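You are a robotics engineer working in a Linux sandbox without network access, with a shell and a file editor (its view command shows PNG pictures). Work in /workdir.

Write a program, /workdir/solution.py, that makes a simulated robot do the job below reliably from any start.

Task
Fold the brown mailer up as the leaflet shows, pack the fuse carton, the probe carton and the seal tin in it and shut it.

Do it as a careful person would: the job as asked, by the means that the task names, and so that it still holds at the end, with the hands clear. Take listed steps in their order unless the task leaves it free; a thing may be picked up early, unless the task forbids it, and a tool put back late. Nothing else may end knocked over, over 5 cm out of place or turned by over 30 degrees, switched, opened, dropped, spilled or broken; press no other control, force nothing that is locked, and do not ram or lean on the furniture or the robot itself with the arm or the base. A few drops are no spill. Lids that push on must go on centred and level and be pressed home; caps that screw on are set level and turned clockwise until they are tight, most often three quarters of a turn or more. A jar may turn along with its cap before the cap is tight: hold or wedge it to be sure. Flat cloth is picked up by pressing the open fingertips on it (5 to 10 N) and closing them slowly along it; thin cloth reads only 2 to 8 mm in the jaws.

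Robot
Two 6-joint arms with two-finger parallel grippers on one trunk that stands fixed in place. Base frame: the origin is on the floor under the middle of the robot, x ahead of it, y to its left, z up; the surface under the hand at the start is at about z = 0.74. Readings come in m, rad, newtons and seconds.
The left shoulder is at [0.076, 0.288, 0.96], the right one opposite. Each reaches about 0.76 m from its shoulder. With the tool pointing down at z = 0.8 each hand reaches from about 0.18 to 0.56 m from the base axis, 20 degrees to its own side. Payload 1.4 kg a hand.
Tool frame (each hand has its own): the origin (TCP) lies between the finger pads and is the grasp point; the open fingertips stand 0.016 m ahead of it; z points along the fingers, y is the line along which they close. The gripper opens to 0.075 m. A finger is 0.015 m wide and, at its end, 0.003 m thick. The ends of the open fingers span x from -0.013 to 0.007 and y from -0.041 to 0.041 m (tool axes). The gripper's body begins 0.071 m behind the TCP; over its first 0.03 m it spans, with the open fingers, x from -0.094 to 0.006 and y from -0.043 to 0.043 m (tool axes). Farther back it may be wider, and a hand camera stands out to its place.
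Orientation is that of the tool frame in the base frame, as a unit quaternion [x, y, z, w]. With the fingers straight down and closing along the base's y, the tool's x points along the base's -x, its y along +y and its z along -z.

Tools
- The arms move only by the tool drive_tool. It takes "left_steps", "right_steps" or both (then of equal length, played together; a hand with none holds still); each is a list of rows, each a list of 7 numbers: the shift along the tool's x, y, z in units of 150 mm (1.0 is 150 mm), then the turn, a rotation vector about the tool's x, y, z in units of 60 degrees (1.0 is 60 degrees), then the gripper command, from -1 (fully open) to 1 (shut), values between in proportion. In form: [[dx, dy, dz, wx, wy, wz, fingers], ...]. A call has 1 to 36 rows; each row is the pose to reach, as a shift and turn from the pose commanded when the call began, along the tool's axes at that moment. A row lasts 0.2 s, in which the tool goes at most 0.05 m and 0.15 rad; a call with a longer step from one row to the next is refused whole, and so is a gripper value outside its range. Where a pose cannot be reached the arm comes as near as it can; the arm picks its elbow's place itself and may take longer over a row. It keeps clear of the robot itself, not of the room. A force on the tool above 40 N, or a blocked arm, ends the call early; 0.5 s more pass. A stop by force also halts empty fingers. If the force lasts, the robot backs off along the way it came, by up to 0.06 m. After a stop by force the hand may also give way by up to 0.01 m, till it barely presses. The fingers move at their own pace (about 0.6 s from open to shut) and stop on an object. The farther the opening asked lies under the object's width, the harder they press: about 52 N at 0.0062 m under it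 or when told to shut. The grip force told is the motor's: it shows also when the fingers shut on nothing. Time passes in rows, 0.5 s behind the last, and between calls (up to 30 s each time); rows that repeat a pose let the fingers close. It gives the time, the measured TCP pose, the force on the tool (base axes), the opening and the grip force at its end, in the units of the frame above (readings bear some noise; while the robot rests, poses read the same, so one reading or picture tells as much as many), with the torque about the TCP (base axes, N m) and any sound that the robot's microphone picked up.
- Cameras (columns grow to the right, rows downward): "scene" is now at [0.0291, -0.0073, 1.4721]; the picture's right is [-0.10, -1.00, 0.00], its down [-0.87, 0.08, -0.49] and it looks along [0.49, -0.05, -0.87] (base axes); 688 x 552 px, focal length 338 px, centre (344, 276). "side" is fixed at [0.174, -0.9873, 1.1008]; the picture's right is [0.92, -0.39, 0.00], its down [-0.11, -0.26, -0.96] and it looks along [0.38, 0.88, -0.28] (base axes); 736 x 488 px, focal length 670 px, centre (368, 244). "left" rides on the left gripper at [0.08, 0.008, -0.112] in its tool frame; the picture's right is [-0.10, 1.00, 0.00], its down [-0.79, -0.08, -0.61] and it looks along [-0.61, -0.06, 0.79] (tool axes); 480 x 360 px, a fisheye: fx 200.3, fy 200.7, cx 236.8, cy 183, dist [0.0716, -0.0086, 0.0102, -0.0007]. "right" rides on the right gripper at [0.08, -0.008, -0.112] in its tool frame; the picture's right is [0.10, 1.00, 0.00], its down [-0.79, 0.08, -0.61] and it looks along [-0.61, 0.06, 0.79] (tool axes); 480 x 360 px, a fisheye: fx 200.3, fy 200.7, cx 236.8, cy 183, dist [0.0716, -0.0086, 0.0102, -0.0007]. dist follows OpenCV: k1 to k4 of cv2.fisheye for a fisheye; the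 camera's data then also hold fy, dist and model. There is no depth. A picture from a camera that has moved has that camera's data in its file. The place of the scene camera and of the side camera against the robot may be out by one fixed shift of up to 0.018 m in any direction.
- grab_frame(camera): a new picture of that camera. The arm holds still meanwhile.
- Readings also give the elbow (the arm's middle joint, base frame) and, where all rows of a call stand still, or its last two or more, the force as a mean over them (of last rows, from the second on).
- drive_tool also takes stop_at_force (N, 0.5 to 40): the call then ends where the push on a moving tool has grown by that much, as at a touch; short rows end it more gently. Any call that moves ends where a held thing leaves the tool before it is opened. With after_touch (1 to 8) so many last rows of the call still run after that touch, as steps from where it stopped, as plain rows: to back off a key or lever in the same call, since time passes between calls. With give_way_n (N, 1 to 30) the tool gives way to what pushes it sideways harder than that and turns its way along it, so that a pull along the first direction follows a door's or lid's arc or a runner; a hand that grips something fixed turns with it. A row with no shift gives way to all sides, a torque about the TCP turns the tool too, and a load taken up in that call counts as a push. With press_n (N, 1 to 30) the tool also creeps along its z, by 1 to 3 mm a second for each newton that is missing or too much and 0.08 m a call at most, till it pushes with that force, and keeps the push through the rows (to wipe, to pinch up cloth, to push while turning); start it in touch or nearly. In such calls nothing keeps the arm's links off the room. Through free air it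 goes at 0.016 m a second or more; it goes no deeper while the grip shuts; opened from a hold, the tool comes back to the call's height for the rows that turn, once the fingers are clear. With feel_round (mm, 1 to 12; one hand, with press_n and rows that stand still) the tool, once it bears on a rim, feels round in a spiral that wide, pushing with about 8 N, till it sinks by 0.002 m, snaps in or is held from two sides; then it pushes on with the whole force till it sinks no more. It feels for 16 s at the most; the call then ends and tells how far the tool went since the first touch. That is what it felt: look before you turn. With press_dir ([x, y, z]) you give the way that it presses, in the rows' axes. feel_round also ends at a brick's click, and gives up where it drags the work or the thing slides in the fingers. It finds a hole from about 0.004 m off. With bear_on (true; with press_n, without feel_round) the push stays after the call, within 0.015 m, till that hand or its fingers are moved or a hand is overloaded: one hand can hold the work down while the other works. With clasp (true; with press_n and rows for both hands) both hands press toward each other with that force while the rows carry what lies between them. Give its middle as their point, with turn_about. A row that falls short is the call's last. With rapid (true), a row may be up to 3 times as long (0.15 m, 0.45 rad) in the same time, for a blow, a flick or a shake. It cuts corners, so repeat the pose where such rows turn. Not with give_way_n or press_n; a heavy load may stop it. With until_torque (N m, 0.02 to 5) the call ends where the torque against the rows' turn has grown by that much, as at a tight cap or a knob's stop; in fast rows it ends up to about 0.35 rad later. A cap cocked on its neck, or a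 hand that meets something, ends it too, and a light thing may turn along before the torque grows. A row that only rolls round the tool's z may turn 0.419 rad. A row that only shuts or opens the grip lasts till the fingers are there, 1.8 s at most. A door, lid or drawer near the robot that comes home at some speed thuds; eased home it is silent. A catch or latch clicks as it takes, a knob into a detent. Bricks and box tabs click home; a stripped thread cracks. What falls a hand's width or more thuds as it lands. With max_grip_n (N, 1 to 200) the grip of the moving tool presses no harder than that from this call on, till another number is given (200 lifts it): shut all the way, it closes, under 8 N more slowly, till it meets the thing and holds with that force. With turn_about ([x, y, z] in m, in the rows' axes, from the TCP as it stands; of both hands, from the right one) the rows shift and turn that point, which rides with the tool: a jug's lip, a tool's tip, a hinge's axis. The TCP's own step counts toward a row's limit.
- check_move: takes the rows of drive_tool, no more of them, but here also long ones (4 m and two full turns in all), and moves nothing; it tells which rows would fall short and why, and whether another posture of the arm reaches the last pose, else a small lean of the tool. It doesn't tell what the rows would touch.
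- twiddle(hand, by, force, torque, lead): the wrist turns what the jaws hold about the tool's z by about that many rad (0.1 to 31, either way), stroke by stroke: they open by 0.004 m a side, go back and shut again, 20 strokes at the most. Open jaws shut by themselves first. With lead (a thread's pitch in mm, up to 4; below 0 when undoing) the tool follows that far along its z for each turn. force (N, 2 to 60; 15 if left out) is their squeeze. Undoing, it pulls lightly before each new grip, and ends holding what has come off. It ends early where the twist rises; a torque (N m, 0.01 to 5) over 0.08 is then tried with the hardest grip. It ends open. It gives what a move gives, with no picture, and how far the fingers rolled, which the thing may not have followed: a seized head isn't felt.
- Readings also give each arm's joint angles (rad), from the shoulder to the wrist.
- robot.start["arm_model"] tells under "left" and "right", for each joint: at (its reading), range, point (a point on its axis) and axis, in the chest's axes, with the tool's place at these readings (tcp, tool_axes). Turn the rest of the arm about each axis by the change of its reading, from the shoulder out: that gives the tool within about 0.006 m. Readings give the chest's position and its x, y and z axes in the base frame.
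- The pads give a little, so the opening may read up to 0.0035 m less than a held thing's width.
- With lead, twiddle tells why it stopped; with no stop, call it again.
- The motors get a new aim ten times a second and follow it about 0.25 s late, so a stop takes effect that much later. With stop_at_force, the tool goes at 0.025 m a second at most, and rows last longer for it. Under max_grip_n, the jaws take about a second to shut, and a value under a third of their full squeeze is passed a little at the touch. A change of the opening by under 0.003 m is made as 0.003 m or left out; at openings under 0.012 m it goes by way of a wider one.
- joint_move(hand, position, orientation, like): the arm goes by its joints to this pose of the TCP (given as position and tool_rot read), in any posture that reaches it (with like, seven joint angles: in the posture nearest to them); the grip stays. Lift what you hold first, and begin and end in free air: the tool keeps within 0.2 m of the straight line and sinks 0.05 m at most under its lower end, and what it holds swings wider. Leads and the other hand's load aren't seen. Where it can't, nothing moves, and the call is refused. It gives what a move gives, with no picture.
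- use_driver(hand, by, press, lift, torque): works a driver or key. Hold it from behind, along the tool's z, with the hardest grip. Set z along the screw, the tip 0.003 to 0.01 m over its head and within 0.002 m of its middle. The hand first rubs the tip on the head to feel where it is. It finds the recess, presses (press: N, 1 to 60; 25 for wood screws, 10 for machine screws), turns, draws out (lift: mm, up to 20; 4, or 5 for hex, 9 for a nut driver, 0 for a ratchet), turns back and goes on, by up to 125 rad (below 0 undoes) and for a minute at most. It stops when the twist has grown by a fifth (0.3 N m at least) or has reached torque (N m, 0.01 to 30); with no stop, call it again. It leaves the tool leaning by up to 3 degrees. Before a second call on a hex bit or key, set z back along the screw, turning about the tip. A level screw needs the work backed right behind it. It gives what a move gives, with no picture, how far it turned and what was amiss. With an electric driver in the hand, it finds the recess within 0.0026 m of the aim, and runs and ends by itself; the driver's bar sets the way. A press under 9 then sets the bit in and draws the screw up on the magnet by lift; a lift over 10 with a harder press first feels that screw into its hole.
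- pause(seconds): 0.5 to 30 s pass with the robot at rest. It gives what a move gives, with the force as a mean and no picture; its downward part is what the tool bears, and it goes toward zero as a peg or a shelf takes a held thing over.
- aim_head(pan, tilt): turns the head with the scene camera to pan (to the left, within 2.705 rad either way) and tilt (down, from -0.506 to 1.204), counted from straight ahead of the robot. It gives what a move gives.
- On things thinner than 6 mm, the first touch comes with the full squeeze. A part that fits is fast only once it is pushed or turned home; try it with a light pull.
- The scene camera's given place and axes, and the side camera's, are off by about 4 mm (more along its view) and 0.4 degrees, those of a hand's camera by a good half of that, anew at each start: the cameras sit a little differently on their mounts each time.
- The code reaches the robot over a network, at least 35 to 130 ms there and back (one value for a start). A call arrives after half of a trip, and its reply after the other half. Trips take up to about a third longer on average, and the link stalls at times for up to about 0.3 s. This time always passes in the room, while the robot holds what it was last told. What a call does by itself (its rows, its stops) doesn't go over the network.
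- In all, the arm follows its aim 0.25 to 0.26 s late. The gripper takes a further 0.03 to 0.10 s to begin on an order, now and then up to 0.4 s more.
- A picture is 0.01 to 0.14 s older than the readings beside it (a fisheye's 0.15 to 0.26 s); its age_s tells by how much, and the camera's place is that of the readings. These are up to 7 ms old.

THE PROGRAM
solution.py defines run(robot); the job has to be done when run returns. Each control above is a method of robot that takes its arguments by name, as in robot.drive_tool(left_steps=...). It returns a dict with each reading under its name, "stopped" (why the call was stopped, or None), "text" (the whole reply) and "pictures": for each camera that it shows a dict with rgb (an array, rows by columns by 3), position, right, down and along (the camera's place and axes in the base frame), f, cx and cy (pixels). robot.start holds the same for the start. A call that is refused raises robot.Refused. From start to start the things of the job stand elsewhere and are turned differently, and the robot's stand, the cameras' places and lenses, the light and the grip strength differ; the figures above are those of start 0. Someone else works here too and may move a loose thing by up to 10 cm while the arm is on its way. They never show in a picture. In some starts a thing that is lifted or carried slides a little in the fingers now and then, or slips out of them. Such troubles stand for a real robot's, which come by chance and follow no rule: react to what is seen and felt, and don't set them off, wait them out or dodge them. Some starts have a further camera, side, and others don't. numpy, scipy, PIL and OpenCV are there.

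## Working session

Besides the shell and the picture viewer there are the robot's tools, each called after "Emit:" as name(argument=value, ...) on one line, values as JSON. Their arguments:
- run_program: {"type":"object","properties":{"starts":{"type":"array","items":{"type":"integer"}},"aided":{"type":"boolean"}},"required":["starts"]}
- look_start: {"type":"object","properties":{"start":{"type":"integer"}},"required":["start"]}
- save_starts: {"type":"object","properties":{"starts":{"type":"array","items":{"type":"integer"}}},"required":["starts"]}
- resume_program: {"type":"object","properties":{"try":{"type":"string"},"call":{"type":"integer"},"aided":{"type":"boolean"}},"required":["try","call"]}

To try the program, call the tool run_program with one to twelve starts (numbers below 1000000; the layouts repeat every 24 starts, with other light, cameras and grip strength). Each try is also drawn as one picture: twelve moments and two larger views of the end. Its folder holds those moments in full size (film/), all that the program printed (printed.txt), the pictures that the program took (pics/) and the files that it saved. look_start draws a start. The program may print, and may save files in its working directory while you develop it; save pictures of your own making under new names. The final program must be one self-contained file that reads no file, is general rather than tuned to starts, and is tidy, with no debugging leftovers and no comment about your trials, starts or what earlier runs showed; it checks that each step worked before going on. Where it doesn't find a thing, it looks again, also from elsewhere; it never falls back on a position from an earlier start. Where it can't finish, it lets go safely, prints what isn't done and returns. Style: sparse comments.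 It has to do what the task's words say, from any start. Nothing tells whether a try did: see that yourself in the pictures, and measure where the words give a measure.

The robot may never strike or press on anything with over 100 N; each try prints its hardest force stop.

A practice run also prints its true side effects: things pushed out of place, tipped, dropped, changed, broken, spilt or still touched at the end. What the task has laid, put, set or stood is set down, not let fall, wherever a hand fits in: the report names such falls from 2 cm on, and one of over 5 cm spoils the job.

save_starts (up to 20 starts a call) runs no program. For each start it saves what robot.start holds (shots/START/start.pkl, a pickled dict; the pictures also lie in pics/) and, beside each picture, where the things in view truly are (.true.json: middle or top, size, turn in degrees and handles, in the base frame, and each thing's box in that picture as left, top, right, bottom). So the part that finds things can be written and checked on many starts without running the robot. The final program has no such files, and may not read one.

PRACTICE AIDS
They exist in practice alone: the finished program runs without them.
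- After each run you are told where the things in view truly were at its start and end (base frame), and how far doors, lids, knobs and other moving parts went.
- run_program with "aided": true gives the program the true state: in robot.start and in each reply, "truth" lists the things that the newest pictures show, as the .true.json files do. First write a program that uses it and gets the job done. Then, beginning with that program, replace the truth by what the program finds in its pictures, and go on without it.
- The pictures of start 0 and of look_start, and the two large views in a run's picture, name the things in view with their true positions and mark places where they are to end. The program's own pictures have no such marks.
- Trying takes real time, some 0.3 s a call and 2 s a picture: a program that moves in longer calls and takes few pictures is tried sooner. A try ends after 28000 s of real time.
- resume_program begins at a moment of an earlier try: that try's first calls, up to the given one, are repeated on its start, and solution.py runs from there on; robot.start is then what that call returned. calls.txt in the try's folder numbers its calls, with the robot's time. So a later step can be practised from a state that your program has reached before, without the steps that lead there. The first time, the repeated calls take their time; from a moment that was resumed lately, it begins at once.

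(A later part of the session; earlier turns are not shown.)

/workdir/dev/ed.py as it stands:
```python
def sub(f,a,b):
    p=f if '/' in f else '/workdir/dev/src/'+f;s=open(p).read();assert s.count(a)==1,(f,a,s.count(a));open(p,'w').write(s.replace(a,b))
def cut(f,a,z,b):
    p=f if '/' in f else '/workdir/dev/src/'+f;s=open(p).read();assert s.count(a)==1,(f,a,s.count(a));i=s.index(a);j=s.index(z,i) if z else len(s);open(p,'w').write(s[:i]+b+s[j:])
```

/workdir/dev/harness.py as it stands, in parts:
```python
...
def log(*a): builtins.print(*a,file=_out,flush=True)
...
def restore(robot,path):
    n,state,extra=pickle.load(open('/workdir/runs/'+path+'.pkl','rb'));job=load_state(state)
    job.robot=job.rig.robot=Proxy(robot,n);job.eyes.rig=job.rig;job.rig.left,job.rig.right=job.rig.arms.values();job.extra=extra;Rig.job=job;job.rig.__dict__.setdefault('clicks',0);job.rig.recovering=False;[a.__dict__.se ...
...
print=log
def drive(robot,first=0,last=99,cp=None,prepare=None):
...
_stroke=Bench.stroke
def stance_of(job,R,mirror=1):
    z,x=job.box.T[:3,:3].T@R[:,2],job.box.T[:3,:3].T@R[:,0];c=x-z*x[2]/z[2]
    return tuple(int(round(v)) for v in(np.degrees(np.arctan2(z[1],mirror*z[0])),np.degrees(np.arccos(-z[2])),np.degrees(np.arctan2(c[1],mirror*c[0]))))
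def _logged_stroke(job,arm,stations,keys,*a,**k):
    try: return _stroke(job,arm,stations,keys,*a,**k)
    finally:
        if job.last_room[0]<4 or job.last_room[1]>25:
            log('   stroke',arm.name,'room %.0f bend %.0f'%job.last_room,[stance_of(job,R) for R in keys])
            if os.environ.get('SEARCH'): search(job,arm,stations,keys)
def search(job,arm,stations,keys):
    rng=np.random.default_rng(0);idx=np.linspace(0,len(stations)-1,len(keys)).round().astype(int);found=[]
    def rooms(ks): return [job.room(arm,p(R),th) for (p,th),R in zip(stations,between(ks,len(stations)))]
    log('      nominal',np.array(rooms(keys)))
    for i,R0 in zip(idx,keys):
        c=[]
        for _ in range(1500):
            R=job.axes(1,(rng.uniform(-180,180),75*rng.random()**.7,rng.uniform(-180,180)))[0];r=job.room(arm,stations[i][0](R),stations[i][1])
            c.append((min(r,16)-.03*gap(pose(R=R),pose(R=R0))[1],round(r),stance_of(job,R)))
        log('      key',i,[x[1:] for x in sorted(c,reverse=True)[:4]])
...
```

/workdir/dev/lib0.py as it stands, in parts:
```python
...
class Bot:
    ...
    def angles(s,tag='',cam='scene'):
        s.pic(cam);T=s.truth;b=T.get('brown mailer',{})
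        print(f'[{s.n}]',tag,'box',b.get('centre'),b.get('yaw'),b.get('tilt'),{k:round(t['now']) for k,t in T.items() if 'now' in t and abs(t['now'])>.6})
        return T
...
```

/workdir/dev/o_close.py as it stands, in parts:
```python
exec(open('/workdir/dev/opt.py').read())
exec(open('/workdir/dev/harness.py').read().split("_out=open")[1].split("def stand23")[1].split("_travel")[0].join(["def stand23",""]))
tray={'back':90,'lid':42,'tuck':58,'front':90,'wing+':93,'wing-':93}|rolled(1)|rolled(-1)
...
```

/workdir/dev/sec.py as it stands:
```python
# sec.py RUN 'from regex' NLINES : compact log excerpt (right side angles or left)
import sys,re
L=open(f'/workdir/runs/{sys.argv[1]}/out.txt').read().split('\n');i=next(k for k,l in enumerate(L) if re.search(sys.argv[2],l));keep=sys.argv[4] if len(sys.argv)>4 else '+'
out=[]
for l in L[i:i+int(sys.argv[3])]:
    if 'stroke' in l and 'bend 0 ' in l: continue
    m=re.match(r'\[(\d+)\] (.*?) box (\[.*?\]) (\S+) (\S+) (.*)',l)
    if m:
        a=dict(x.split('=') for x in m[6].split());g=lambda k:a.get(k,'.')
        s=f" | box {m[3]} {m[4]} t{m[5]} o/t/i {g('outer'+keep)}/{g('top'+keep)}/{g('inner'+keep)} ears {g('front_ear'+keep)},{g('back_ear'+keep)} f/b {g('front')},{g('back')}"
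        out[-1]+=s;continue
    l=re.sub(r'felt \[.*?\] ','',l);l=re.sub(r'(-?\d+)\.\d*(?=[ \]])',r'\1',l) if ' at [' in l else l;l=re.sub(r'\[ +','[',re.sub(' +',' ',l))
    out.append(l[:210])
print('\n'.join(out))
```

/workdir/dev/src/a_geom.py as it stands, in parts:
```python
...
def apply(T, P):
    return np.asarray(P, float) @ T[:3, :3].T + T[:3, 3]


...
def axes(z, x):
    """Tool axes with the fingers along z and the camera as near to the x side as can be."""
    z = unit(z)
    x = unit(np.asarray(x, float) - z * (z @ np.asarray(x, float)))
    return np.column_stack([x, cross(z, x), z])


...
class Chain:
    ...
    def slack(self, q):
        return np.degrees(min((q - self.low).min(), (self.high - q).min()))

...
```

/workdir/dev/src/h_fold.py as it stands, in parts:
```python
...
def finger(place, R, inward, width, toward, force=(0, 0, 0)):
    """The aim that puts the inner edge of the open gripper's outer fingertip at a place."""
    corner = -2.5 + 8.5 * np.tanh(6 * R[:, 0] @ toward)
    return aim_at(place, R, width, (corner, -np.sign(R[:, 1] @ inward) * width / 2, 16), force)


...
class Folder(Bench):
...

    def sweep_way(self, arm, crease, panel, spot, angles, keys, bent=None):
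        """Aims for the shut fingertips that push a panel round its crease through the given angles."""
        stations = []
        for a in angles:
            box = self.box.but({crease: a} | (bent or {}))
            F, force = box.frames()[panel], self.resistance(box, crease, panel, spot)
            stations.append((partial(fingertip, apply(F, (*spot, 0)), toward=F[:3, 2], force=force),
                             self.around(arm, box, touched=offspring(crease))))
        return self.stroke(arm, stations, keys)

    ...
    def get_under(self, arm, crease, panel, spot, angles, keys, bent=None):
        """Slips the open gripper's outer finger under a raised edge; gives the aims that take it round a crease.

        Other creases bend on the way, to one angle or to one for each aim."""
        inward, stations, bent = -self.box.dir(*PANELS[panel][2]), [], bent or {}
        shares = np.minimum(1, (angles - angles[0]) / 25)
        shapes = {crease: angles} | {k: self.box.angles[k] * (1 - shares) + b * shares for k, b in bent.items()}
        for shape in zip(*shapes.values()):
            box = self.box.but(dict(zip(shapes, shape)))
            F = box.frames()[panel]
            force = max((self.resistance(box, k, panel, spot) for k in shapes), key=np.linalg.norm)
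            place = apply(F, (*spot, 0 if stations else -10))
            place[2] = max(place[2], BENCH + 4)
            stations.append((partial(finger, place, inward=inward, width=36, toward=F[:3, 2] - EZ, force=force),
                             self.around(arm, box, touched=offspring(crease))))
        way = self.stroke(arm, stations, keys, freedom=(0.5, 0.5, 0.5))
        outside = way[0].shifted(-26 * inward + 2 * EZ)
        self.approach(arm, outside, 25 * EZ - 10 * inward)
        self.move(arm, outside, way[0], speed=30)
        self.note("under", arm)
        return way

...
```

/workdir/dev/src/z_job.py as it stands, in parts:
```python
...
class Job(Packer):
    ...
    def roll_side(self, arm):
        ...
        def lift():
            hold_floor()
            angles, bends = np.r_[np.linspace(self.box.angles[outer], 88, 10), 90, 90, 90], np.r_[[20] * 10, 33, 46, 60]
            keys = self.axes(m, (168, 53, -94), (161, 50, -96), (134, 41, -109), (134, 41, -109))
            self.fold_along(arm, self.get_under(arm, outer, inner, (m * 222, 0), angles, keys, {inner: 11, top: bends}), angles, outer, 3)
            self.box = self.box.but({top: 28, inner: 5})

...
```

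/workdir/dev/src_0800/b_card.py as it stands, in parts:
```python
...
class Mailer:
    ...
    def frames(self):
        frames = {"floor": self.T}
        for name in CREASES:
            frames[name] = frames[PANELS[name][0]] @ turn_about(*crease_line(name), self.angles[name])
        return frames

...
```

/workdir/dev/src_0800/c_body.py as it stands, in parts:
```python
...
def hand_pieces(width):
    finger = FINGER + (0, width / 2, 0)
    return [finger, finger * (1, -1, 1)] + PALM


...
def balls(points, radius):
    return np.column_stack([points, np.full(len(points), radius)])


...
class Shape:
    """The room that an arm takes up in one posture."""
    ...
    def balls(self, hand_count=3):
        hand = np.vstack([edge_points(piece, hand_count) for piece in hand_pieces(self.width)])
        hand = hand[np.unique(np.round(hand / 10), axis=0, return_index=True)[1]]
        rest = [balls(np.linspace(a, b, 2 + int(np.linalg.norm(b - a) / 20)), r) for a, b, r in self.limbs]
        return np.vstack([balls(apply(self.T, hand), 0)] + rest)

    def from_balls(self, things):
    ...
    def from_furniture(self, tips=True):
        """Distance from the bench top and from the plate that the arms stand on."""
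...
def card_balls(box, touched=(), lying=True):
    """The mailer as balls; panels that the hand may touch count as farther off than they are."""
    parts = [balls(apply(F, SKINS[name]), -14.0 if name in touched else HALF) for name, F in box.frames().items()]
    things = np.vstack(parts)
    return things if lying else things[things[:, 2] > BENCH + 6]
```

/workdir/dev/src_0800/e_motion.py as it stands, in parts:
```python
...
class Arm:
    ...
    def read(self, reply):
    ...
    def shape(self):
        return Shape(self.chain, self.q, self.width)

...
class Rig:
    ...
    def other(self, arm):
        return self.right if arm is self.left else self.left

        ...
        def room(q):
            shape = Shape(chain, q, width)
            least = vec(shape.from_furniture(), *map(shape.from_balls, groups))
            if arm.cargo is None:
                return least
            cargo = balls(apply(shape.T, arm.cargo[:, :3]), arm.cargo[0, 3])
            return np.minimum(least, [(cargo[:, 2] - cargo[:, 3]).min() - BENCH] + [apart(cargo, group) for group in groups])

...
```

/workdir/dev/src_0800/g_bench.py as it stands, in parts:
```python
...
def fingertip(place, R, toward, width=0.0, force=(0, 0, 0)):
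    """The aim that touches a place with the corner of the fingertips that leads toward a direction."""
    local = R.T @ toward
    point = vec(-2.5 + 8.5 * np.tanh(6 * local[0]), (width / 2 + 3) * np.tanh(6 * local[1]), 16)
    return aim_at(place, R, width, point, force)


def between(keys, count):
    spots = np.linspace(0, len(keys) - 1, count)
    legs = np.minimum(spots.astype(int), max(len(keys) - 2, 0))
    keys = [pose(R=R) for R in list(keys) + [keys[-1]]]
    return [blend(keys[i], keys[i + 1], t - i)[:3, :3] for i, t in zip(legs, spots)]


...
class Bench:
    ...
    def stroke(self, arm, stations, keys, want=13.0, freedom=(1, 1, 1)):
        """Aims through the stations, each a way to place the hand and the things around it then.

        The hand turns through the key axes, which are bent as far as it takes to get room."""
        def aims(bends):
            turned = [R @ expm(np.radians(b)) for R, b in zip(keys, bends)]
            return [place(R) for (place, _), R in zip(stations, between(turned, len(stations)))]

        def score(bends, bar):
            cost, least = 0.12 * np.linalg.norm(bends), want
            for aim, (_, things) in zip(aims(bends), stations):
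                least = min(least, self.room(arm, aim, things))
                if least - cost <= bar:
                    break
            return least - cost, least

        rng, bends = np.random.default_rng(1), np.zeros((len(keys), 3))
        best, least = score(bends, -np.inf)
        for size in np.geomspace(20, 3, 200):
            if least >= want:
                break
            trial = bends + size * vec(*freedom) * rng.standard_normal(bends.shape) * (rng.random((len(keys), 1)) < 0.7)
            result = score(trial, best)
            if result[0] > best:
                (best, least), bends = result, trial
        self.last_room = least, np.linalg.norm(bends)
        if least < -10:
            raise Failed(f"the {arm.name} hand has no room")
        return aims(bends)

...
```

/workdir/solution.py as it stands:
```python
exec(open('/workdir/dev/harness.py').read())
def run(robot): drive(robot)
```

```bash
cd /workdir; cat dev/mock.py | cut -c1-260; sed -n 55,130p dev/src/c_body.py
```

```text
# dry run of solution.py against a kinematic stand-in: python3 mock.py START
import sys,os,traceback
D='/tmp/mock'+sys.argv[1];os.makedirs(D,exist_ok=True);os.chdir(D);os.environ.setdefault('DOG','120')
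exec(compile(open(os.environ.get('SOL','/workdir/solution.py')).read(),'solution.py','exec'))
STANDS=json.load(open('/workdir/dev/stands.json'));N=int(sys.argv[1]);_S=STANDS[str(N%24)]
find_stand=lambda pic: flat_pose(*_S[:3])
find_bench=lambda pic: (_S[3],_S[4])
_seat=Folder.seat
def _mock_seat(job,arm,m): job.rig.clicks+=1;_seat(job,arm,m);job.rig.clicks+=1
Folder.seat=_mock_seat
JOBS=[]
_init=Bench.__init__
def _mock_init(job,r): _init(job,r);JOBS.append(job)
Bench.__init__=_mock_init
class Mock:
    class Refused(Exception): pass
    def __init__(s,n):
        s.start=start(n);s.ch={h:Chain(s.start['arm_model'][h],s.start['chest position']) for h in HANDS}
        s.T={h:s.ch[h].tool.copy() for h in HANDS};s.w={h:75 for h in HANDS};s.t=0;s.grip={h:200 for h in HANDS};s.held={};s.items=make_items();T=truth(n);s.box=true_box(T)
        for i in s.items: i.T=flat_pose(*np.array(T[i.name]['centre'][:2])*1000,T[i.name]['yaw'])
        s.mount={h:inv(s.T[h])@Picture(h,s.start['pictures'][h],cast=1).T for h in HANDS}
    def reply(s):
        r={'stopped':None,'text':'time_s: 0','time_s':s.t}
        for h in HANDS:
            q=s.ch[h].ik(s.T[h]);r|={h+'_position':list(s.T[h][:3,3]/1000),h+'_tool_rot':list(Rotation.from_matrix(s.T[h][:3,:3]).as_quat()),h+'_joint angles':list(np.insert(q,2,0)),h+'_width':s.w[h]/1000,h+'_gripper_force':0,h+'_force':[0,0,0],h+'_torque':[0,
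        return r
    def drive_tool(s,**a):
        for h in HANDS:
            rows=a.get(h+'_steps')
            if not rows: continue
            assert len(rows)<=36;T0=s.T[h]
            for r in rows:
                T=T0@pose(np.array(r[:3])*150,expm(np.array(r[3:6])*np.pi/3));d,t=gap(T,s.T[h]);assert d<=50 and t<=8.6,(d,t);s.T[h]=T;s.w[h]=(1-r[6])*37.5
            for a_ in [JOBS[-1].rig.arms[h]]*(JOBS[-1].stand is not None):
                d=a_.shape().from_balls(JOBS[-1].standing)
                if d<5: log('NEAR STAND',h,round(d),[f.name for f in traceback.extract_stack() if 'src' in f.filename][-7:-3])
            n=len(rows);s.grip[h]=a.get('max_grip_n',s.grip[h])
            if h in s.held:
                i,rel=s.held[h];i.T=s.T[h]@rel
                if s.w[h]>i.size[1]: del s.held[h];i.T=flat_pose(*i.T[:2,3],yaw_of(i.T))
                else: s.w[h]=i.size[1]-1
            elif s.w[h]<1 and any(f.name=='seat' for f in traceback.extract_stack()): s.w[h]=8.4
            elif s.w[h]<1 and s.grip[h]<100:
                s.w[h]=10
                for i in s.items:
                    if np.linalg.norm(i.T[:3,3]-apply(s.T[h],TIP))<35 and s.grip[h]<12: s.held[h]=i,inv(s.T[h])@i.T;s.w[h]=i.size[1]-1
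        s.t+=.2*n+.6;return s.reply()
    def joint_move(s,hand,position,orientation,like): s.T[hand]=pose(np.array(position)*1000,Rotation.from_quat(orientation).as_matrix());return s.reply()
    def pause(s,seconds): s.t+=seconds;return s.reply()
    def aim_head(s,**a): return s.reply()
    def check_move(s,**a): return {'text':'every row is in reach'}
    def grab_frame(s,camera):
        if camera=='side': return {'pictures':{},'truth':None}
        d=dict(s.start['pictures'][camera])
        if camera in HANDS:
            T=s.T[camera]@s.mount[camera];d|=dict(position=T[:3,3]/1000,right=T[:3,0],down=T[:3,1],along=T[:3,2])
        job=JOBS[-1];pic=Picture(camera,d,cast=1);pic.given=pic.T.copy();job.eyes.place(pic);m=draw_mailer(pic,(job.box or s.box).frames())
        rgb=np.where(m[...,None]>0,np.array([190,150,105],'u1'),np.array([70,70,70],'u1'))
        for i,c in zip(s.items,((230,230,230),(220,180,30),(30,90,200))): pic.fill(rgb,cv2.convexHull(pic.project(i.corners()).astype('f4'))[:,0],c)
        d['rgb']=rgb
        return {'pictures':{camera:d},'truth':None}
def _true_q(arm):
    q=arm.chain.ik(arm.aim.T) if hasattr(arm,'aim') else None
    return arm.read_q if q is None else q
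Arm.q=property(_true_q)
_restore=restore
def restore(robot,path):
    job=_restore(robot,path)
    for h,a in job.rig.arms.items(): robot.T[h]=a.commanded.copy();robot.w[h]=a.aim.width
    JOBS.append(job)
    for i,j in zip(robot.items,job.items):
        if j.T is not None: i.T=j.T.copy()
    return job
cv2.imwrite=lambda *a:None
t=time.time();run(Mock(N%24));builtins.print(''.join([l[:170].rstrip()+chr(10) for l in open('out.txt') if l[0]!='[' and 'checkpoint' not in l and ('DONE' not in l or os.environ.get('ALL'))][-25:]),'cpu',time.time()-t)
    return np.sqrt(np.sum((P - a - t[:, None] * (b - a)) ** 2, axis=1))


def balls(points, radius):
    return np.column_stack([points, np.full(len(points), radius)])


def apart(first, second):
    return (cdist(first[:, :3], second[:, :3]) - first[:, 3:] - second[:, 3]).min()


class Shape:
    """The room that an arm takes up in one posture."""

    def __init__(self, chain, q, width):
        self.T, points, dirs = chain.links(q)
        self.width, self.limbs = width, limbs(self.T, points, dirs)

    def pieces(self):
        hand = [apply(self.T, piece) for piece in hand_pieces(self.width)]
        return hand + [rod(a - 0.6 * r * unit(b - a), b + 0.6 * r * unit(b - a), r) for a, b, r in self.limbs]

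    def balls(self, hand_count=3):
        hand = np.vstack([edge_points(piece, hand_count) for piece in hand_pieces(self.width)])
        hand = hand[np.unique(np.round(hand / 10), axis=0, return_index=True)[1]]
        rest = [balls(np.linspace(a, b, 2 + int(np.linalg.norm(b - a) / 20)), r) for a, b, r in self.limbs]
        return np.vstack([balls(apply(self.T, hand), 0)] + rest)

    def from_balls(self, things):
        if not len(things):
            return np.inf
        P, radius = things[:, :3], things[:, 3]
        least = min((from_segment(P, a, b) - radius).min() - r for a, b, r in self.limbs)
        local = (P - self.T[:3, 3]) @ self.T[:3, :3]
        near = np.sum((local - (0, 0, -65)) ** 2, axis=1) < (190 + radius) ** 2
        if near.any():
            local, radius = local[near], radius[near]
            tests = [(local, planes) for planes in PALM_FACES]
            tests += [(local * (1, s, 1) - (0, self.width / 2, 0), FINGER_FACES) for s in (1, -1)]
            least = min([least] + [((Q @ planes[:, :3].T + planes[:, 3]).max(1) - radius).min() for Q, planes in tests])
        return least

    def from_furniture(self, tips=True):
        """Distance from the bench top and from the plate that the arms stand on."""
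        hand = np.vstack(hand_pieces(self.width))
        hand = apply(self.T, hand if tips else hand[hand[:, 2] < 0])
        ends = np.array([(*p, r) for a, b, r in self.limbs[:-2] for p in (a, b)])
        things = np.vstack([balls(hand, 0), ends])
        outside = np.maximum(things[:, :3] - PLATE.max(0), PLATE.min(0) - things[:, :3])
        plate = np.linalg.norm(np.maximum(outside, 0), axis=1) - 30
        return (np.minimum(plate, things[:, 2] - BENCH) - things[:, 3]).min()


def make_skins(step):
    skins = {}
    for name, (_, _, _, outline) in PANELS.items():
        outline = np.array(outline, np.float32)
        (x0, y0), (x1, y1) = outline.min(0), outline.max(0)
        grid = [(x, y) for x in np.arange(x0, x1, step) for y in np.arange(y0, y1, step)]
        inside = [p for p in grid if cv2.pointPolygonTest(outline, tuple(map(float, p)), True) > step / 2]
        flat = np.vstack([resample(outline, step / 2)] + inside)
        skins[name] = np.column_stack([flat, np.full(len(flat), HALF)])
    return skins


SKINS = make_skins(12.0)
PRESS_SPOTS = [(name, vec(x, y, 2 * HALF)) for name, (_, _, _, outline) in PANELS.items()
               for x in range(-210, 211, 35) for y in range(-105, 300, 35)
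               if cv2.pointPolygonTest(np.array(outline, np.float32), (x, y), True) > 18]


def card_balls(box, touched=(), lying=True):
    """The mailer as balls; panels that the hand may touch count as farther off than they are."""
    parts = [balls(apply(F, SKINS[name]), -14.0 if name in touched else HALF) for name, F in box.frames().items()]
    things = np.vstack(parts)
    return things if lying else things[things[:, 2] > BENCH + 6]
```

```bash
cd /workdir; python3 - <<'E'
exec(open('/workdir/dev/ed.py').read())
sub('/workdir/dev/harness.py',"            if os.environ.get('SEARCH')","""            if os.environ.get('WHY'):
                for (p,th),R in zip(stations,between(keys,len(stations))): log('      ',stance_of(job,R),why(job,arm,p(R),th))
            if os.environ.get('SEARCH')""")
sub('/workdir/dev/harness.py',"def search(job","""def why(job,arm,aim,things):
    q=arm.chain.ik(aim.T)
    if q is None: return 'no ik'
    S=Shape(arm.chain,q,aim.width);return 'joints %.0f furn %.0f stand %.0f other %.0f all %.0f'%(3*arm.chain.slack(q),S.from_furniture(False),S.from_balls(job.standing),S.from_balls(job.rig.other(arm).shape().balls()+(0,0,0,14)),S.from_balls(things))
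def search(job""")
E
cat > /tmp/s1.py <<'E'
exec(open('/workdir/dev/harness.py').read())
def run(robot): drive(robot,9,10,cp='055_start11/cp_9')
E
cd dev; WHY=1 SOL=/tmp/s1.py python3 mock.py 11 >/dev/null; grep -v "^\[" /tmp/mock11/out.txt | cut -c1-130
```

```text
   stroke left room 0 bend 10 [(12, 37, 175)]
       (12, 37, 175) joints 170 furn 40 stand 302 other 405 all -1
   stroke right room -2 bend 16 [(168, 53, -94), (161, 50, -96), (134, 41, -109), (134, 41, -109)]
       (168, 53, -94) joints 105 furn 30 stand 61 other 260 all 15
       (166, 52, -94) joints 109 furn 65 stand 66 other 250 all 13
       (165, 51, -95) joints 113 furn 90 stand 125 other 239 all 15
       (163, 51, -95) joints 118 furn 110 stand 143 other 227 all 16
       (161, 50, -96) joints 125 furn 125 stand 158 other 215 all 16
       (155, 47, -99) joints 143 furn 134 stand 185 other 74 all 16
       (148, 45, -103) joints 165 furn 131 stand 208 other 56 all 16
       (141, 43, -106) joints 172 furn 128 stand 221 other 38 all 16
       (134, 41, -109) joints 171 furn 125 stand 234 other 26 all 16
       (134, 41, -109) joints 176 furn 124 stand 237 other 16 all 16
       (134, 41, -109) joints 177 furn 121 stand 237 other 3 all 3
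       (134, 41, -109) joints 177 furn 117 stand 235 other -4 all -4
       (134, 41, -109) joints 176 furn 114 stand 232 other -5 all -5
== checkpoint 10 call 414 t=144
== DONE 9 the right side real 10
   stroke right room 0 bend 0 [(168, 37, 5)]
       (168, 37, 5) joints 172 furn 40 stand 168 other 394 all 1
   stroke left room 10 bend 52 [(12, 53, -86), (19, 50, -84), (46, 41, -71), (46, 41, -71)]
       (12, 53, -86) joints 105 furn 30 stand 515 other 250 all 15
       (14, 52, -86) joints 108 furn 65 stand 514 other 240 all 13
       (15, 51, -85) joints 113 furn 90 stand 508 other 230 all 17
       (17, 51, -85) joints 118 furn 110 stand 499 other 218 all 18
       (19, 50, -84) joints 124 furn 125 stand 489 other 84 all 18
       (25, 47, -81) joints 142 furn 125 stand 477 other 61 all 18
       (32, 45, -77) joints 164 furn 123 stand 462 other 45 all 18
       (39, 43, -74) joints 164 furn 121 stand 446 other 32 all 18
       (46, 41, -71) joints 163 furn 118 stand 428 other 23 all 18
       (46, 41, -71) joints 167 furn 117 stand 411 other 12 all 12
       (46, 41, -71) joints 168 furn 114 stand 397 other 3 all 3
       (46, 41, -71) joints 168 furn 111 stand 388 other -3 all -3
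       (46, 41, -71) joints 167 furn 108 stand 378 other -9 all -9
== checkpoint 11 call 479 t=281
== DONE 10 the left side real 21
```

```bash
cd /workdir; python3 - <<'E'
exec(open('/workdir/dev/ed.py').read())
sub('z_job.py','(161, 50, -96), (134, 41, -109), (134, 41, -109))','(161, 50, -96), (148, 48, -103), (145, 57, -105))')
E
cd dev; WHY=1 SOL=/tmp/s1.py python3 mock.py 11 >/dev/null; grep -v "^\[" /tmp/mock11/out.txt | cut -c1-130
```

```text
   stroke left room 0 bend 10 [(12, 37, 175)]
       (12, 37, 175) joints 170 furn 40 stand 302 other 405 all -1
   stroke right room 11 bend 31 [(168, 53, -94), (161, 50, -96), (148, 48, -103), (145, 57, -105)]
       (168, 53, -94) joints 105 furn 30 stand 61 other 260 all 15
       (166, 52, -94) joints 109 furn 65 stand 66 other 250 all 13
       (165, 51, -95) joints 113 furn 90 stand 125 other 239 all 15
       (163, 51, -95) joints 118 furn 110 stand 143 other 227 all 16
       (161, 50, -96) joints 125 furn 125 stand 158 other 215 all 16
       (158, 49, -98) joints 133 furn 136 stand 177 other 73 all 16
       (155, 49, -100) joints 144 furn 134 stand 194 other 59 all 16
       (151, 48, -101) joints 156 furn 131 stand 207 other 48 all 16
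       (148, 48, -103) joints 170 furn 128 stand 214 other 34 all 16
       (147, 50, -104) joints 166 furn 123 stand 217 other 21 all 16
       (146, 53, -104) joints 159 furn 117 stand 216 other 10 all 10
       (146, 55, -105) joints 151 furn 111 stand 214 other 4 all 4
       (145, 57, -105) joints 144 furn 107 stand 210 other -1 all -1
== checkpoint 10 call 414 t=144
== DONE 9 the right side real 10
   stroke right room 0 bend 0 [(168, 37, 5)]
       (168, 37, 5) joints 172 furn 40 stand 168 other 394 all 2
   stroke left room 10 bend 49 [(12, 53, -86), (19, 50, -84), (32, 48, -77), (35, 57, -75)]
       (12, 53, -86) joints 105 furn 30 stand 515 other 250 all 15
       (14, 52, -86) joints 108 furn 65 stand 514 other 240 all 13
       (15, 51, -85) joints 113 furn 90 stand 508 other 230 all 17
       (17, 51, -85) joints 118 furn 110 stand 499 other 218 all 18
       (19, 50, -84) joints 124 furn 125 stand 489 other 84 all 18
       (22, 49, -82) joints 132 furn 127 stand 478 other 65 all 18
       (25, 49, -80) joints 143 furn 126 stand 465 other 53 all 18
       (29, 48, -79) joints 155 furn 124 stand 451 other 39 all 17
       (32, 48, -77) joints 164 furn 121 stand 435 other 26 all 17
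       (33, 50, -76) joints 157 furn 116 stand 421 other 14 all 14
       (34, 53, -76) joints 150 furn 110 stand 410 other 3 all 3
       (34, 55, -75) joints 142 furn 104 stand 404 other -2 all -2
       (35, 57, -75) joints 135 furn 100 stand 397 other -6 all -6
== checkpoint 11 call 479 t=281
== DONE 10 the left side real 20
```

```bash
cd /workdir; python3 - <<'E'
exec(open('/workdir/dev/ed.py').read())
sub('z_job.py','(148, 48, -103), (145, 57, -105))','(148, 48, -103), (150, 64, -100))')
sub('z_job.py','np.r_[[20] * 10, 33, 46, 60]','np.r_[[20] * 10, 32, 44, 56]')
sub('z_job.py','{top: 28, inner: 5}','{top: 26, inner: 5}')
sub('g_bench.py','''        for size in np.geomspace(20, 3, 200):
            if least >= want:
                break
            trial = bends + size * vec(*freedom) * rng.standard_normal(bends.shape) * (rng.random((len(keys), 1)) < 0.7)
            result = score(trial, best)
''','''        for i, size in enumerate(np.geomspace(20, 3, 240)):
            chosen = rng.random((len(keys), 1)) < 0.7
            if least >= want or i % 4 == 3:
                trial = bends * np.where(chosen, 1, 0.5)
            else:
                trial = bends + chosen * size * vec(*freedom) * rng.standard_normal(bends.shape)
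            result = score(trial, best) if np.any(trial != bends) else (best, least)
''')
E
cd dev; WHY=1 SOL=/tmp/s1.py python3 mock.py 11 >/dev/null; grep -v "^\[" /tmp/mock11/out.txt | cut -c1-130
```

```text
   stroke left room -0 bend 1 [(12, 37, 175)]
       (12, 37, 175) joints 170 furn 40 stand 302 other 405 all -1
   stroke right room 8 bend 30 [(168, 53, -94), (161, 50, -96), (148, 48, -103), (150, 64, -100)]
       (168, 53, -94) joints 105 furn 30 stand 61 other 251 all 15
       (166, 52, -94) joints 109 furn 65 stand 66 other 241 all 13
       (165, 51, -95) joints 113 furn 90 stand 125 other 231 all 15
       (163, 51, -95) joints 118 furn 110 stand 143 other 219 all 16
       (161, 50, -96) joints 125 furn 125 stand 158 other 87 all 16
       (158, 49, -98) joints 133 furn 136 stand 177 other 66 all 16
       (155, 49, -100) joints 144 furn 134 stand 194 other 54 all 16
       (151, 48, -101) joints 156 furn 131 stand 207 other 40 all 16
       (148, 48, -103) joints 170 furn 128 stand 214 other 28 all 16
       (149, 52, -103) joints 164 furn 123 stand 214 other 16 all 16
       (149, 56, -102) joints 155 furn 117 stand 210 other 6 all 6
       (150, 60, -101) joints 146 furn 112 stand 205 other -1 all -1
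       (150, 64, -100) joints 139 furn 106 stand 197 other -5 all -5
== checkpoint 10 call 414 t=144
== DONE 9 the right side real 11
   stroke right room 0 bend 0 [(168, 37, 5)]
       (168, 37, 5) joints 173 furn 40 stand 168 other 394 all 2
   stroke left room 11 bend 48 [(12, 53, -86), (19, 50, -84), (32, 48, -77), (30, 64, -80)]
       (12, 53, -86) joints 105 furn 30 stand 515 other 250 all 15
       (14, 52, -86) joints 108 furn 65 stand 514 other 240 all 13
       (15, 51, -85) joints 113 furn 90 stand 508 other 230 all 17
       (17, 51, -85) joints 118 furn 110 stand 499 other 218 all 18
       (19, 50, -84) joints 124 furn 125 stand 489 other 84 all 18
       (22, 49, -82) joints 132 furn 127 stand 478 other 65 all 18
       (25, 49, -80) joints 143 furn 125 stand 465 other 53 all 18
       (29, 48, -79) joints 155 furn 123 stand 451 other 39 all 17
       (32, 48, -77) joints 163 furn 120 stand 435 other 26 all 17
       (31, 52, -77) joints 155 furn 115 stand 423 other 15 all 15
       (31, 56, -78) joints 146 furn 109 stand 414 other 6 all 6
       (30, 60, -79) joints 138 furn 104 stand 408 other -2 all -2
       (30, 64, -80) joints 130 furn 102 stand 403 other -5 all -5
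== checkpoint 11 call 479 t=281
== DONE 10 the left side real 22
```

```bash
cd /workdir/dev; cat > /tmp/t.py <<'E'
import os;os.chdir('/tmp');os.environ['DOG']='300'
exec(open('/workdir/dev/harness.py').read());print=builtins.print
class R: start={};Refused=Exception
job=restore(R(),'055_start11/cp_9');left,right=job.rig.arms.values()
print(np.array(hand_pieces(36)[0]).round().tolist());print([np.ptp(p,axis=0).round().tolist()+p.mean(0).round().tolist() for p in hand_pieces(36)])
m=1
def holder(x,y,st):
    aim=fingertip(job.box.at(x,y,3),job.axes(m,st)[0],-EZ);q=left.chain.ik(aim.T)
    if q is None: return None,-99
    return Shape(left.chain,q,0),job.room(left,aim,card_balls(job.box,(),False))
box=job.box.but({'outer+':90,'top+':56,'inner+':11});F=box.frames()['inner+']
for h in [(-15,0,(12,37,175)),(-15,0,(0,37,180)),(-25,0,(0,25,180)),(-35,0,(0,15,180)),(-30,0,(0,20,0)),(-20,0,(0,25,0)),(-10,0,(0,25,0)),(-30,10,(60,25,180)),(-30,15,(70,35,200)),(-35,25,(75,40,150))]:
    S,r=holder(*h);out=[]
    for st in [(134,41,-109),(150,64,-100),(170,55,-95),(120,55,-120),(120,55,-60),(140,55,-140),(140,55,-70)]:
        aim=finger(apply(F,(222,0,0)),job.axes(m,st)[0],-job.box.dir(1,0),36,F[:3,2]-EZ);q=right.chain.ik(aim.T)
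        out.append(None if q is None or S is None else round(Shape(right.chain,q,36).from_balls(S.balls())))
    print(h,round(r),out)
E
python3 /tmp/t.py
```

```text
[[-11.0, 18.0, 16.0], [-11.0, 21.0, 16.0], [6.0, 18.0, 16.0], [6.0, 21.0, 16.0], [-94.0, 20.0, -58.0], [-94.0, 41.0, -58.0], [6.0, 20.0, -58.0], [6.0, 41.0, -58.0], [-94.0, 20.0, -72.0], [-94.0, 41.0, -72.0], [6.0, 20.0, -72.0], [6.0, 41.0, -72.0]]
[[100.0, 23.0, 88.0, -30.0, 27.0, -38.0], [100.0, 23.0, 88.0, -30.0, -27.0, -38.0], [100.0, 86.0, 28.0, -44.0, 0.0, -86.0], [39.0, 44.0, 37.0, 86.0, 0.0, -124.0]]
(-15, 0, (12, 37, 175)) -1 [8, 10, 3, 13, -3, 15, -1]
(-15, 0, (0, 37, 180)) 7 [1, 10, 7, 9, -2, 13, 0]
(-25, 0, (0, 25, 180)) 10 [0, 3, -1, 2, -7, 7, 1]
(-35, 0, (0, 15, 180)) 10 [-3, 1, 1, 2, -7, 4, -4]
(-30, 0, (0, 20, 0)) -11 [-4, 16, 11, 6, -4, 9, -2]
(-20, 0, (0, 25, 0)) -11 [1, 18, 17, 7, -2, 13, 2]
(-10, 0, (0, 25, 0)) -12 [-7, 12, 9, 0, -4, 8, -6]
(-30, 10, (60, 25, 180)) 1 [-12, 0, 0, -5, -40, -3, -3]
(-30, 15, (70, 35, 200)) -4 [-17, 3, 1, -8, -47, 2, -2]
(-35, 25, (75, 40, 150)) -15 [8, 23, 22, 1, -29, 22, 0]
```

```bash
cd /workdir; python3 - <<'E'
exec(open('/workdir/dev/ed.py').read())
sub('/workdir/dev/harness.py',"    try: return _stroke(job,arm,stations,keys,*a,**k)\n","    way=None\n    try: way=_stroke(job,arm,stations,keys,*a,**k);return way\n")
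sub('/workdir/dev/harness.py',"[stance_of(job,R) for R in keys])\n","[stance_of(job,R) for R in keys],'->',way and [stance_of(job,way[int(round(i))].T[:3,:3]) for i in np.linspace(0,len(way)-1,len(keys))])\n")
E
cd dev; SOL=/tmp/s1.py python3 mock.py 11 >/dev/null; grep -v "^\[" /tmp/mock11/out.txt | cut -c1-200
```

```text
   stroke left room -0 bend 1 [(12, 37, 175)] -> [(10, 37, 174)]
   stroke right room 8 bend 30 [(168, 53, -94), (161, 50, -96), (148, 48, -103), (150, 64, -100)] -> [(167, 53, -94), (160, 50, -96), (148, 48, -103), (128, 78, -148)]
== checkpoint 10 call 414 t=144
== DONE 9 the right side real 9
   stroke right room 0 bend 0 [(168, 37, 5)] -> [(168, 37, 5)]
   stroke left room 11 bend 48 [(12, 53, -86), (19, 50, -84), (32, 48, -77), (30, 64, -80)] -> [(13, 54, -86), (19, 50, -83), (42, 51, -66), (69, 70, -8)]
== checkpoint 11 call 479 t=281
== DONE 10 the left side real 20
```

```bash
cd /workdir; python3 - <<'E'
exec(open('/workdir/dev/ed.py').read())
sub('h_fold.py','angles, keys, bent=None):\n        """Slips','angles, keys, bent=None, widths=36):\n        """Slips')
sub('h_fold.py','for shape in zip(*shapes.values()):','for width, *shape in np.broadcast(widths, *shapes.values()):')
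sub('h_fold.py','inward=inward, width=36,','inward=inward, width=width,')
sub('z_job.py','''            angles, bends = np.r_[np.linspace(self.box.angles[outer], 88, 10), 90, 90, 90], np.r_[[20] * 10, 32, 44, 56]
''','''            angles = np.r_[np.linspace(self.box.angles[outer], 88, 10), 90, 90, 90]
            bent, widths = {inner: 11, top: np.r_[[20] * 10, 32, 44, 56]}, np.r_[[36] * 9, 32, 24, 12, 4]
''')
sub('z_job.py','keys, {inner: 11, top: bends}), angles','keys, bent, widths), angles')
E
cd dev; WHY=1 SOL=/tmp/s1.py python3 mock.py 11 >/dev/null; grep -v "^\[" /tmp/mock11/out.txt | cut -c1-200
```

```text
   stroke left room -0 bend 1 [(12, 37, 175)] -> [(10, 37, 174)]
       (12, 37, 175) joints 170 furn 40 stand 302 other 405 all -1
== checkpoint 10 call 414 t=144
== DONE 9 the right side real 9
   stroke right room 0 bend 0 [(168, 37, 5)] -> [(168, 37, 5)]
       (168, 37, 5) joints 172 furn 40 stand 168 other 394 all 1
== checkpoint 11 call 479 t=281
== DONE 10 the left side real 18
```

```bash
cd /workdir; cp /tmp/s1.py solution.py
```

```text
(no output)
```

Emit:
resume_program(try="055_start11", call=342, aided=true)

```text
start 11: the program ran to its end; ended at 971 s after 203 calls; force stops 0; side effects: none; picture: runs/056_start11/film.png
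truly, at the start (base frame, m): brown mailer middle [0.398, -0.08, 0.741], turned -75.0 degrees; fuse carton middle [0.554, 0.248, 0.748], turned 60.0 degrees; brown mailer inside top [0.402, -0.079, 0.743], turned -75.0 degrees; probe carton middle [0.395, 0.305, 0.75], turned -78.0 degrees; seal tin middle [0.338, -0.312, 0.748], turned -7.0 degrees; brown mailer front wall middle [0.306, -0.105, 0.741], turned to 0.0 degrees (shut 90.0, open 0.0); brown mailer right front ear middle [0.34, -0.223, 0.741], turned to -0.0 degrees (shut 90.0, open 0.0); brown mailer left inner wall middle [0.343, 0.12, 0.741], turned to 0.0 degrees (shut 90.0, open 0.0); brown mailer left wall top middle [0.353, 0.084, 0.741], turned to 0.0 degrees (shut 90.0, open 0.0); brown mailer right outer wall middle [0.433, -0.207, 0.741], turned to 0.0 degrees (shut 90.0, open 0.0); brown mailer left front ear middle [0.275, 0.013, 0.741], turned to -0.0 degrees (shut 90.0, open 0.0); brown mailer left outer wall middle [0.363, 0.048, 0.741], turned to 0.0 degrees (shut 90.0, open 0.0); brown mailer right wall top middle [0.443, -0.243, 0.741], turned to 0.0 degrees (shut 90.0, open 0.0); brown mailer back wall middle [0.49, -0.054, 0.741], turned to -0.0 degrees (shut 90.0, open 0.0); brown mailer right inner wall middle [0.453, -0.279, 0.741], turned to 0.0 degrees (shut 90.0, open 0.0); brown mailer left back ear middle [0.456, 0.064, 0.741], turned to 0.0 degrees (shut 90.0, open 0.0)
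truly, at the end (base frame, m): brown mailer middle [0.436, 0.01, 0.741], turned -90.0 degrees; fuse carton middle [0.324, 0.488, 0.748], turned 35.0 degrees; brown mailer inside top [0.44, 0.01, 0.743], turned -90.0 degrees; probe carton middle [0.323, 0.389, 0.75], turned -162.0 degrees; seal tin middle [0.334, -0.401, 0.748], turned -29.0 degrees
truly, parts that move: brown mailer front wall turns from 90 (shut) to 0 (open) degrees: 0 at the start, 0 to 137.9 on the way, 82.5 at the end; brown mailer right front ear turns from 90 (shut) to 0 (open) degrees: -0 at the start, -3.5 to 137.9 on the way, 80.5 at the end; brown mailer left inner wall turns from 90 (shut) to 0 (open) degrees: 0 at the start, 0 to 0.1 on the way, 0 at the end; brown mailer left wall top turns from 90 (shut) to 0 (open) degrees: 0 at the start, -0.1 to 0 on the way, -0 at the end; brown mailer right outer wall turns from 90 (shut) to 0 (open) degrees: 0 at the start, 0 to 91 on the way, 49.4 at the end; brown mailer left front ear turns from 90 (shut) to 0 (open) degrees: -0 at the start, -6.1 to 130.6 on the way, 75.9 at the end; brown mailer left outer wall turns from 90 (shut) to 0 (open) degrees: 0 at the start, 0 to 0.5 on the way, 0 at the end; brown mailer right wall top turns from 90 (shut) to 0 (open) degrees: 0 at the start, 0 to 77.8 on the way, 44.5 at the end
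```

```bash
cd /workdir; ls runs | tail -3; python3 dev/sec.py 056_start11 'fit' 75 | cut -c1-170
```

```text
055_start7
055_start9
056_start11
[348] fit m=0.66 s=1.00 n=319 [439.7 5.6 740. ] -89.7 | true [434, 11, 741] -89.0 front=97~1(70)
[355] pry in r at [238 -5 -0] off [2 -5 -0] push [-5 1 -4] w 46.4 | box [434, 11, 741] -89.0 t0 o/t/i ././. ears 80,82 f/b 70,75
[357] pry up r at [226 -6 46] off [7 -0 -2 ] push [-5 -0 -1] w 46.4 | box [434, 11, 741] -89.0 t0 o/t/i 5/15/15 ears 80,82 f/b 70,75
[361] -- start the right side
[363] fit m=0.98 s=1.00 n=354 [440.4 4.8 740. ] -89.8 | true [434, 11, 741] -89.0 front=97~1(70) inner+=-1~1(-1) outer+=1~0(0)
[368] pry in r at [237 -3 -0] off [1 -3 -1] push [-4 0 -3] w 46.4 | box [434, 10, 741] -89.0 t0 o/t/i ././-1 ears 80,82 f/b 70,75
[370] pry up r at [223 -4 47] off [6 -0 -1] push [-5 -0 -2] w 46.4 | box [434, 10, 741] -89.0 t0 o/t/i 4/19/15 ears 80,82 f/b 70,75
[374] -- start the right side
[376] fit m=0.99 s=1.00 n=354 [440.4 4.5 739.9] -89.8 | true [434, 10, 741] -89.0 front=97~1(70) inner+=4~1(1) outer+=1~0(0)
[381] pry in r at [236 -9 -0] off [0 -9 -6] push [-4 0 -1] w 46.4 | box [434, 10, 741] -89.0 t0 o/t/i ./4/. ears 80,82 f/b 70,75
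[383] pry up r at [221 -9 42 ] off [4 0 -1] push [-4 -0 -1] w 46.4 | box [434, 10, 741] -89.0 t0 o/t/i 2/23/16 ears 80,82 f/b 70,75
[387] -- start the right side
[389] fit m=0.98 s=1.00 n=348 [440.5 4.6 739.9] -89.8 | true [434, 10, 741] -89.0 front=98~1(70) inner+=8~1(2) outer+=1~0(0)
[394] pry in r at [235 -9 2] off [0 -9 -9 ] push [-4 0 0 ] w 46.4 | box [434, 10, 741] -89.0 t0 o/t/i ./6/2 ears 80,82 f/b 70,75
[396] pry up r at [218 -9 41] off [1 0 -0] push [-4 -0 -3] w 46.4 | box [434, 10, 741] -89.0 t0 o/t/i ./27/17 ears 80,82 f/b 70,75
[400] -- start the right side
[402] fit m=0.99 s=1.00 n=346 [440.5 4.6 739.9] -89.9 | true [434, 10, 741] -89.0 front=98~1(70) inner+=12~1(4) outer+=1~0(0)
[405] under r at [225 -1 4] off [1 -1 0] push [-0 0 -0] w 36.9 | box [434, 10, 741] -89.0 t0 o/t/i ./9/4 ears 80,82 f/b 70,75
[407] creased r at [45 -0 93] off [-3 -0 0 ] push [0 -0 -1] w 3.0 | box [434, 10, 741] -89.0 t0 o/t/i 91/49/18 ears 99,97 f/b 70,75
[411] -- lift the right side
[413] fit m=0.74 s=0.89 n=431 [439.8 3.3 739.9] -89.5 | true [434, 10, 741] -89.0 front=97~1(70) outer+=42~0(42) top+=1~1(25)
[418] fit m=0.83 s=0.90 n=311 [441.2 6.3 739.9] -90.0 | true [434, 10, 741] -89.0 
[420] on ear l at [-97 47 72 ] off [-0 -2 0] push [0 0 -5] w 74.9 | box [434, 10, 742] -89.0 t0 o/t/i 42/25/6 ears .,. f/b 70,75
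[422] one ear l at [-96 26 64] off [-0 -0 1 ] push [1 1 -9] w 74.9 | box [434, 10, 742] -89.0 t0 o/t/i ./25/6 ears .,. f/b 63,92
[424] on ears l at [-99 -20 66] off [-3 -17 2] push [5 4 -22] w 56.2 | box [434, 10, 742] -90.0 t0 o/t/i ./25/6 ears .,. f/b 66,80
[426] ears held l at [-99 -17 66] off [-4 -14 2] push [5 3 -23] w 56.2 | box [434, 10, 742] -89.0 t0 o/t/i ./25/6 ears .,. f/b 67,80
[429] fit m=0.80 s=0.90 n=271 [440.6 5.8 739.9] -90.0 | true [434, 10, 742] -89.0 front=82~3(67) back=80~0(80)
[432] fit m=0.91 s=0.90 n=362 [441.5 4.6 739.9] -90.1 | true [435, 10, 741] -90.0 front=72~0(72) back=72~0(72)
[435] fit m=0.91 s=0.90 n=326 [441.8 5.7 739.9] -90.4 | true [435, 10, 741] -90.0 
[437] on ear l at [-97 51 72] off [0 -1 1 ] push [0 0 -5] w 73.7 | box [435, 10, 742] -90.0 t0 o/t/i ./25/6 ears .,. f/b 72,72
[439] one ear l at [-96 29 65] off [1 1 2] push [-0 -0 -9 ] w 73.7 | box [435, 10, 742] -90.0 t0 o/t/i ./25/6 ears .,. f/b 72,91
[441] on ears l at [-96 -11 69] off [1 -0 1 ] push [-0 -1 -19 ] w 73.3 | box [435, 10, 741] -90.0 t0 o/t/i ./25/6 ears .,. f/b 72,92
[443] ears held l at [-97 -2 65] off [0 -5 2] push [2 1 -21] w 46.0 | box [434, 10, 741] -89.0 t0 o/t/i ./25/6 ears .,. f/b 92,88
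[446] fit m=0.85 s=0.89 n=256 [441.2 4.9 739.9] -89.8 | true [434, 10, 741] -89.0 front=93~1(92) back=88~0(88)
 stroke right room 13 bend 33 [(153, 51, -90), (138, 44, -90), (119, 37, -90)] -> [(176, 75, -102), (138, 44, -90), (119, 37, -90)]
[449] top up r at [91 -11 94 ] off [-7 -3 1] push [-0 -0 0] w 0.0 | box [434, 10, 742] -89.0 t0 o/t/i 86/28/6 ears 89,89 f/b .,.
[451] top loaded r at [76 -14 89] off [-10 -6 0] push [-2 -0 -3] w 0.0 | box [434, 10, 742] -89.0 t0 o/t/i 90/41/10 ears 90,90 f/b .,.
[453] top broken r at [74 -13 73 ] off [-1 -5 10] push [-4 5 -18] w 0.0 | box [434, 10, 741] -89.0 t0 o/t/i 90/70/22 ears 90,90 f/b .,.
Trying to roll the right side in: the wall's top crease did not give.
[459] -- roll the right side in
[460] fit m=1.00 s=1.00 n=201 [440.8 5.3 739.9] -89.8 | true [434, 10, 741] -89.0 front=78~4(nan) back=80~0(nan) outer+=50~1(nan) inner+=8~2(nan)
[463] fit m=0.97 s=1.00 n=346 [440.9 4.9 739.9] -89.8 | true [434, 10, 741] -89.0 
[465] on ear l at [-102 -50 70] off [1 -2 0] push [-1 -0 -3] w 74.5 | box [434, 10, 741] -89.0 t0 o/t/i ././. ears 80,. f/b 83,80
[467] one ear l at [-103 -39 68] off [0 -9 4] push [2 2 -10] w 74.9 | box [434, 10, 741] -89.0 t0 o/t/i ././. ears 88,. f/b 92,80
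[469] on ears l at [-100 0 71] off [3 -8 4] push [1 1 -21] w 74.1 | box [434, 10, 741] -89.0 t0 o/t/i ././. ears 85,. f/b 88,81
[471] ears held l at [-100 -5 67] off [3 -4 3] push [0 0 -21] w 55.9 | box [434, 10, 741] -89.0 t0 o/t/i ././. ears 88,. f/b 92,92
[474] fit m=0.93 s=1.00 n=268 [441.5 3.3 739.9] -89.6 | true [434, 10, 741] -89.0 front=92~1(92) back=92~0(92)
[477] top up r at [88 -10 81] off [4 -2 -3] push [-2 0 -2] w 0.0 | box [434, 10, 741] -89.0 t0 o/t/i 84/51/11 ears 89,89 f/b .,.
[479] top loaded r at [80 -9 72] off [3 -1 -5] push [-1 -0 -6] w 0.0
```

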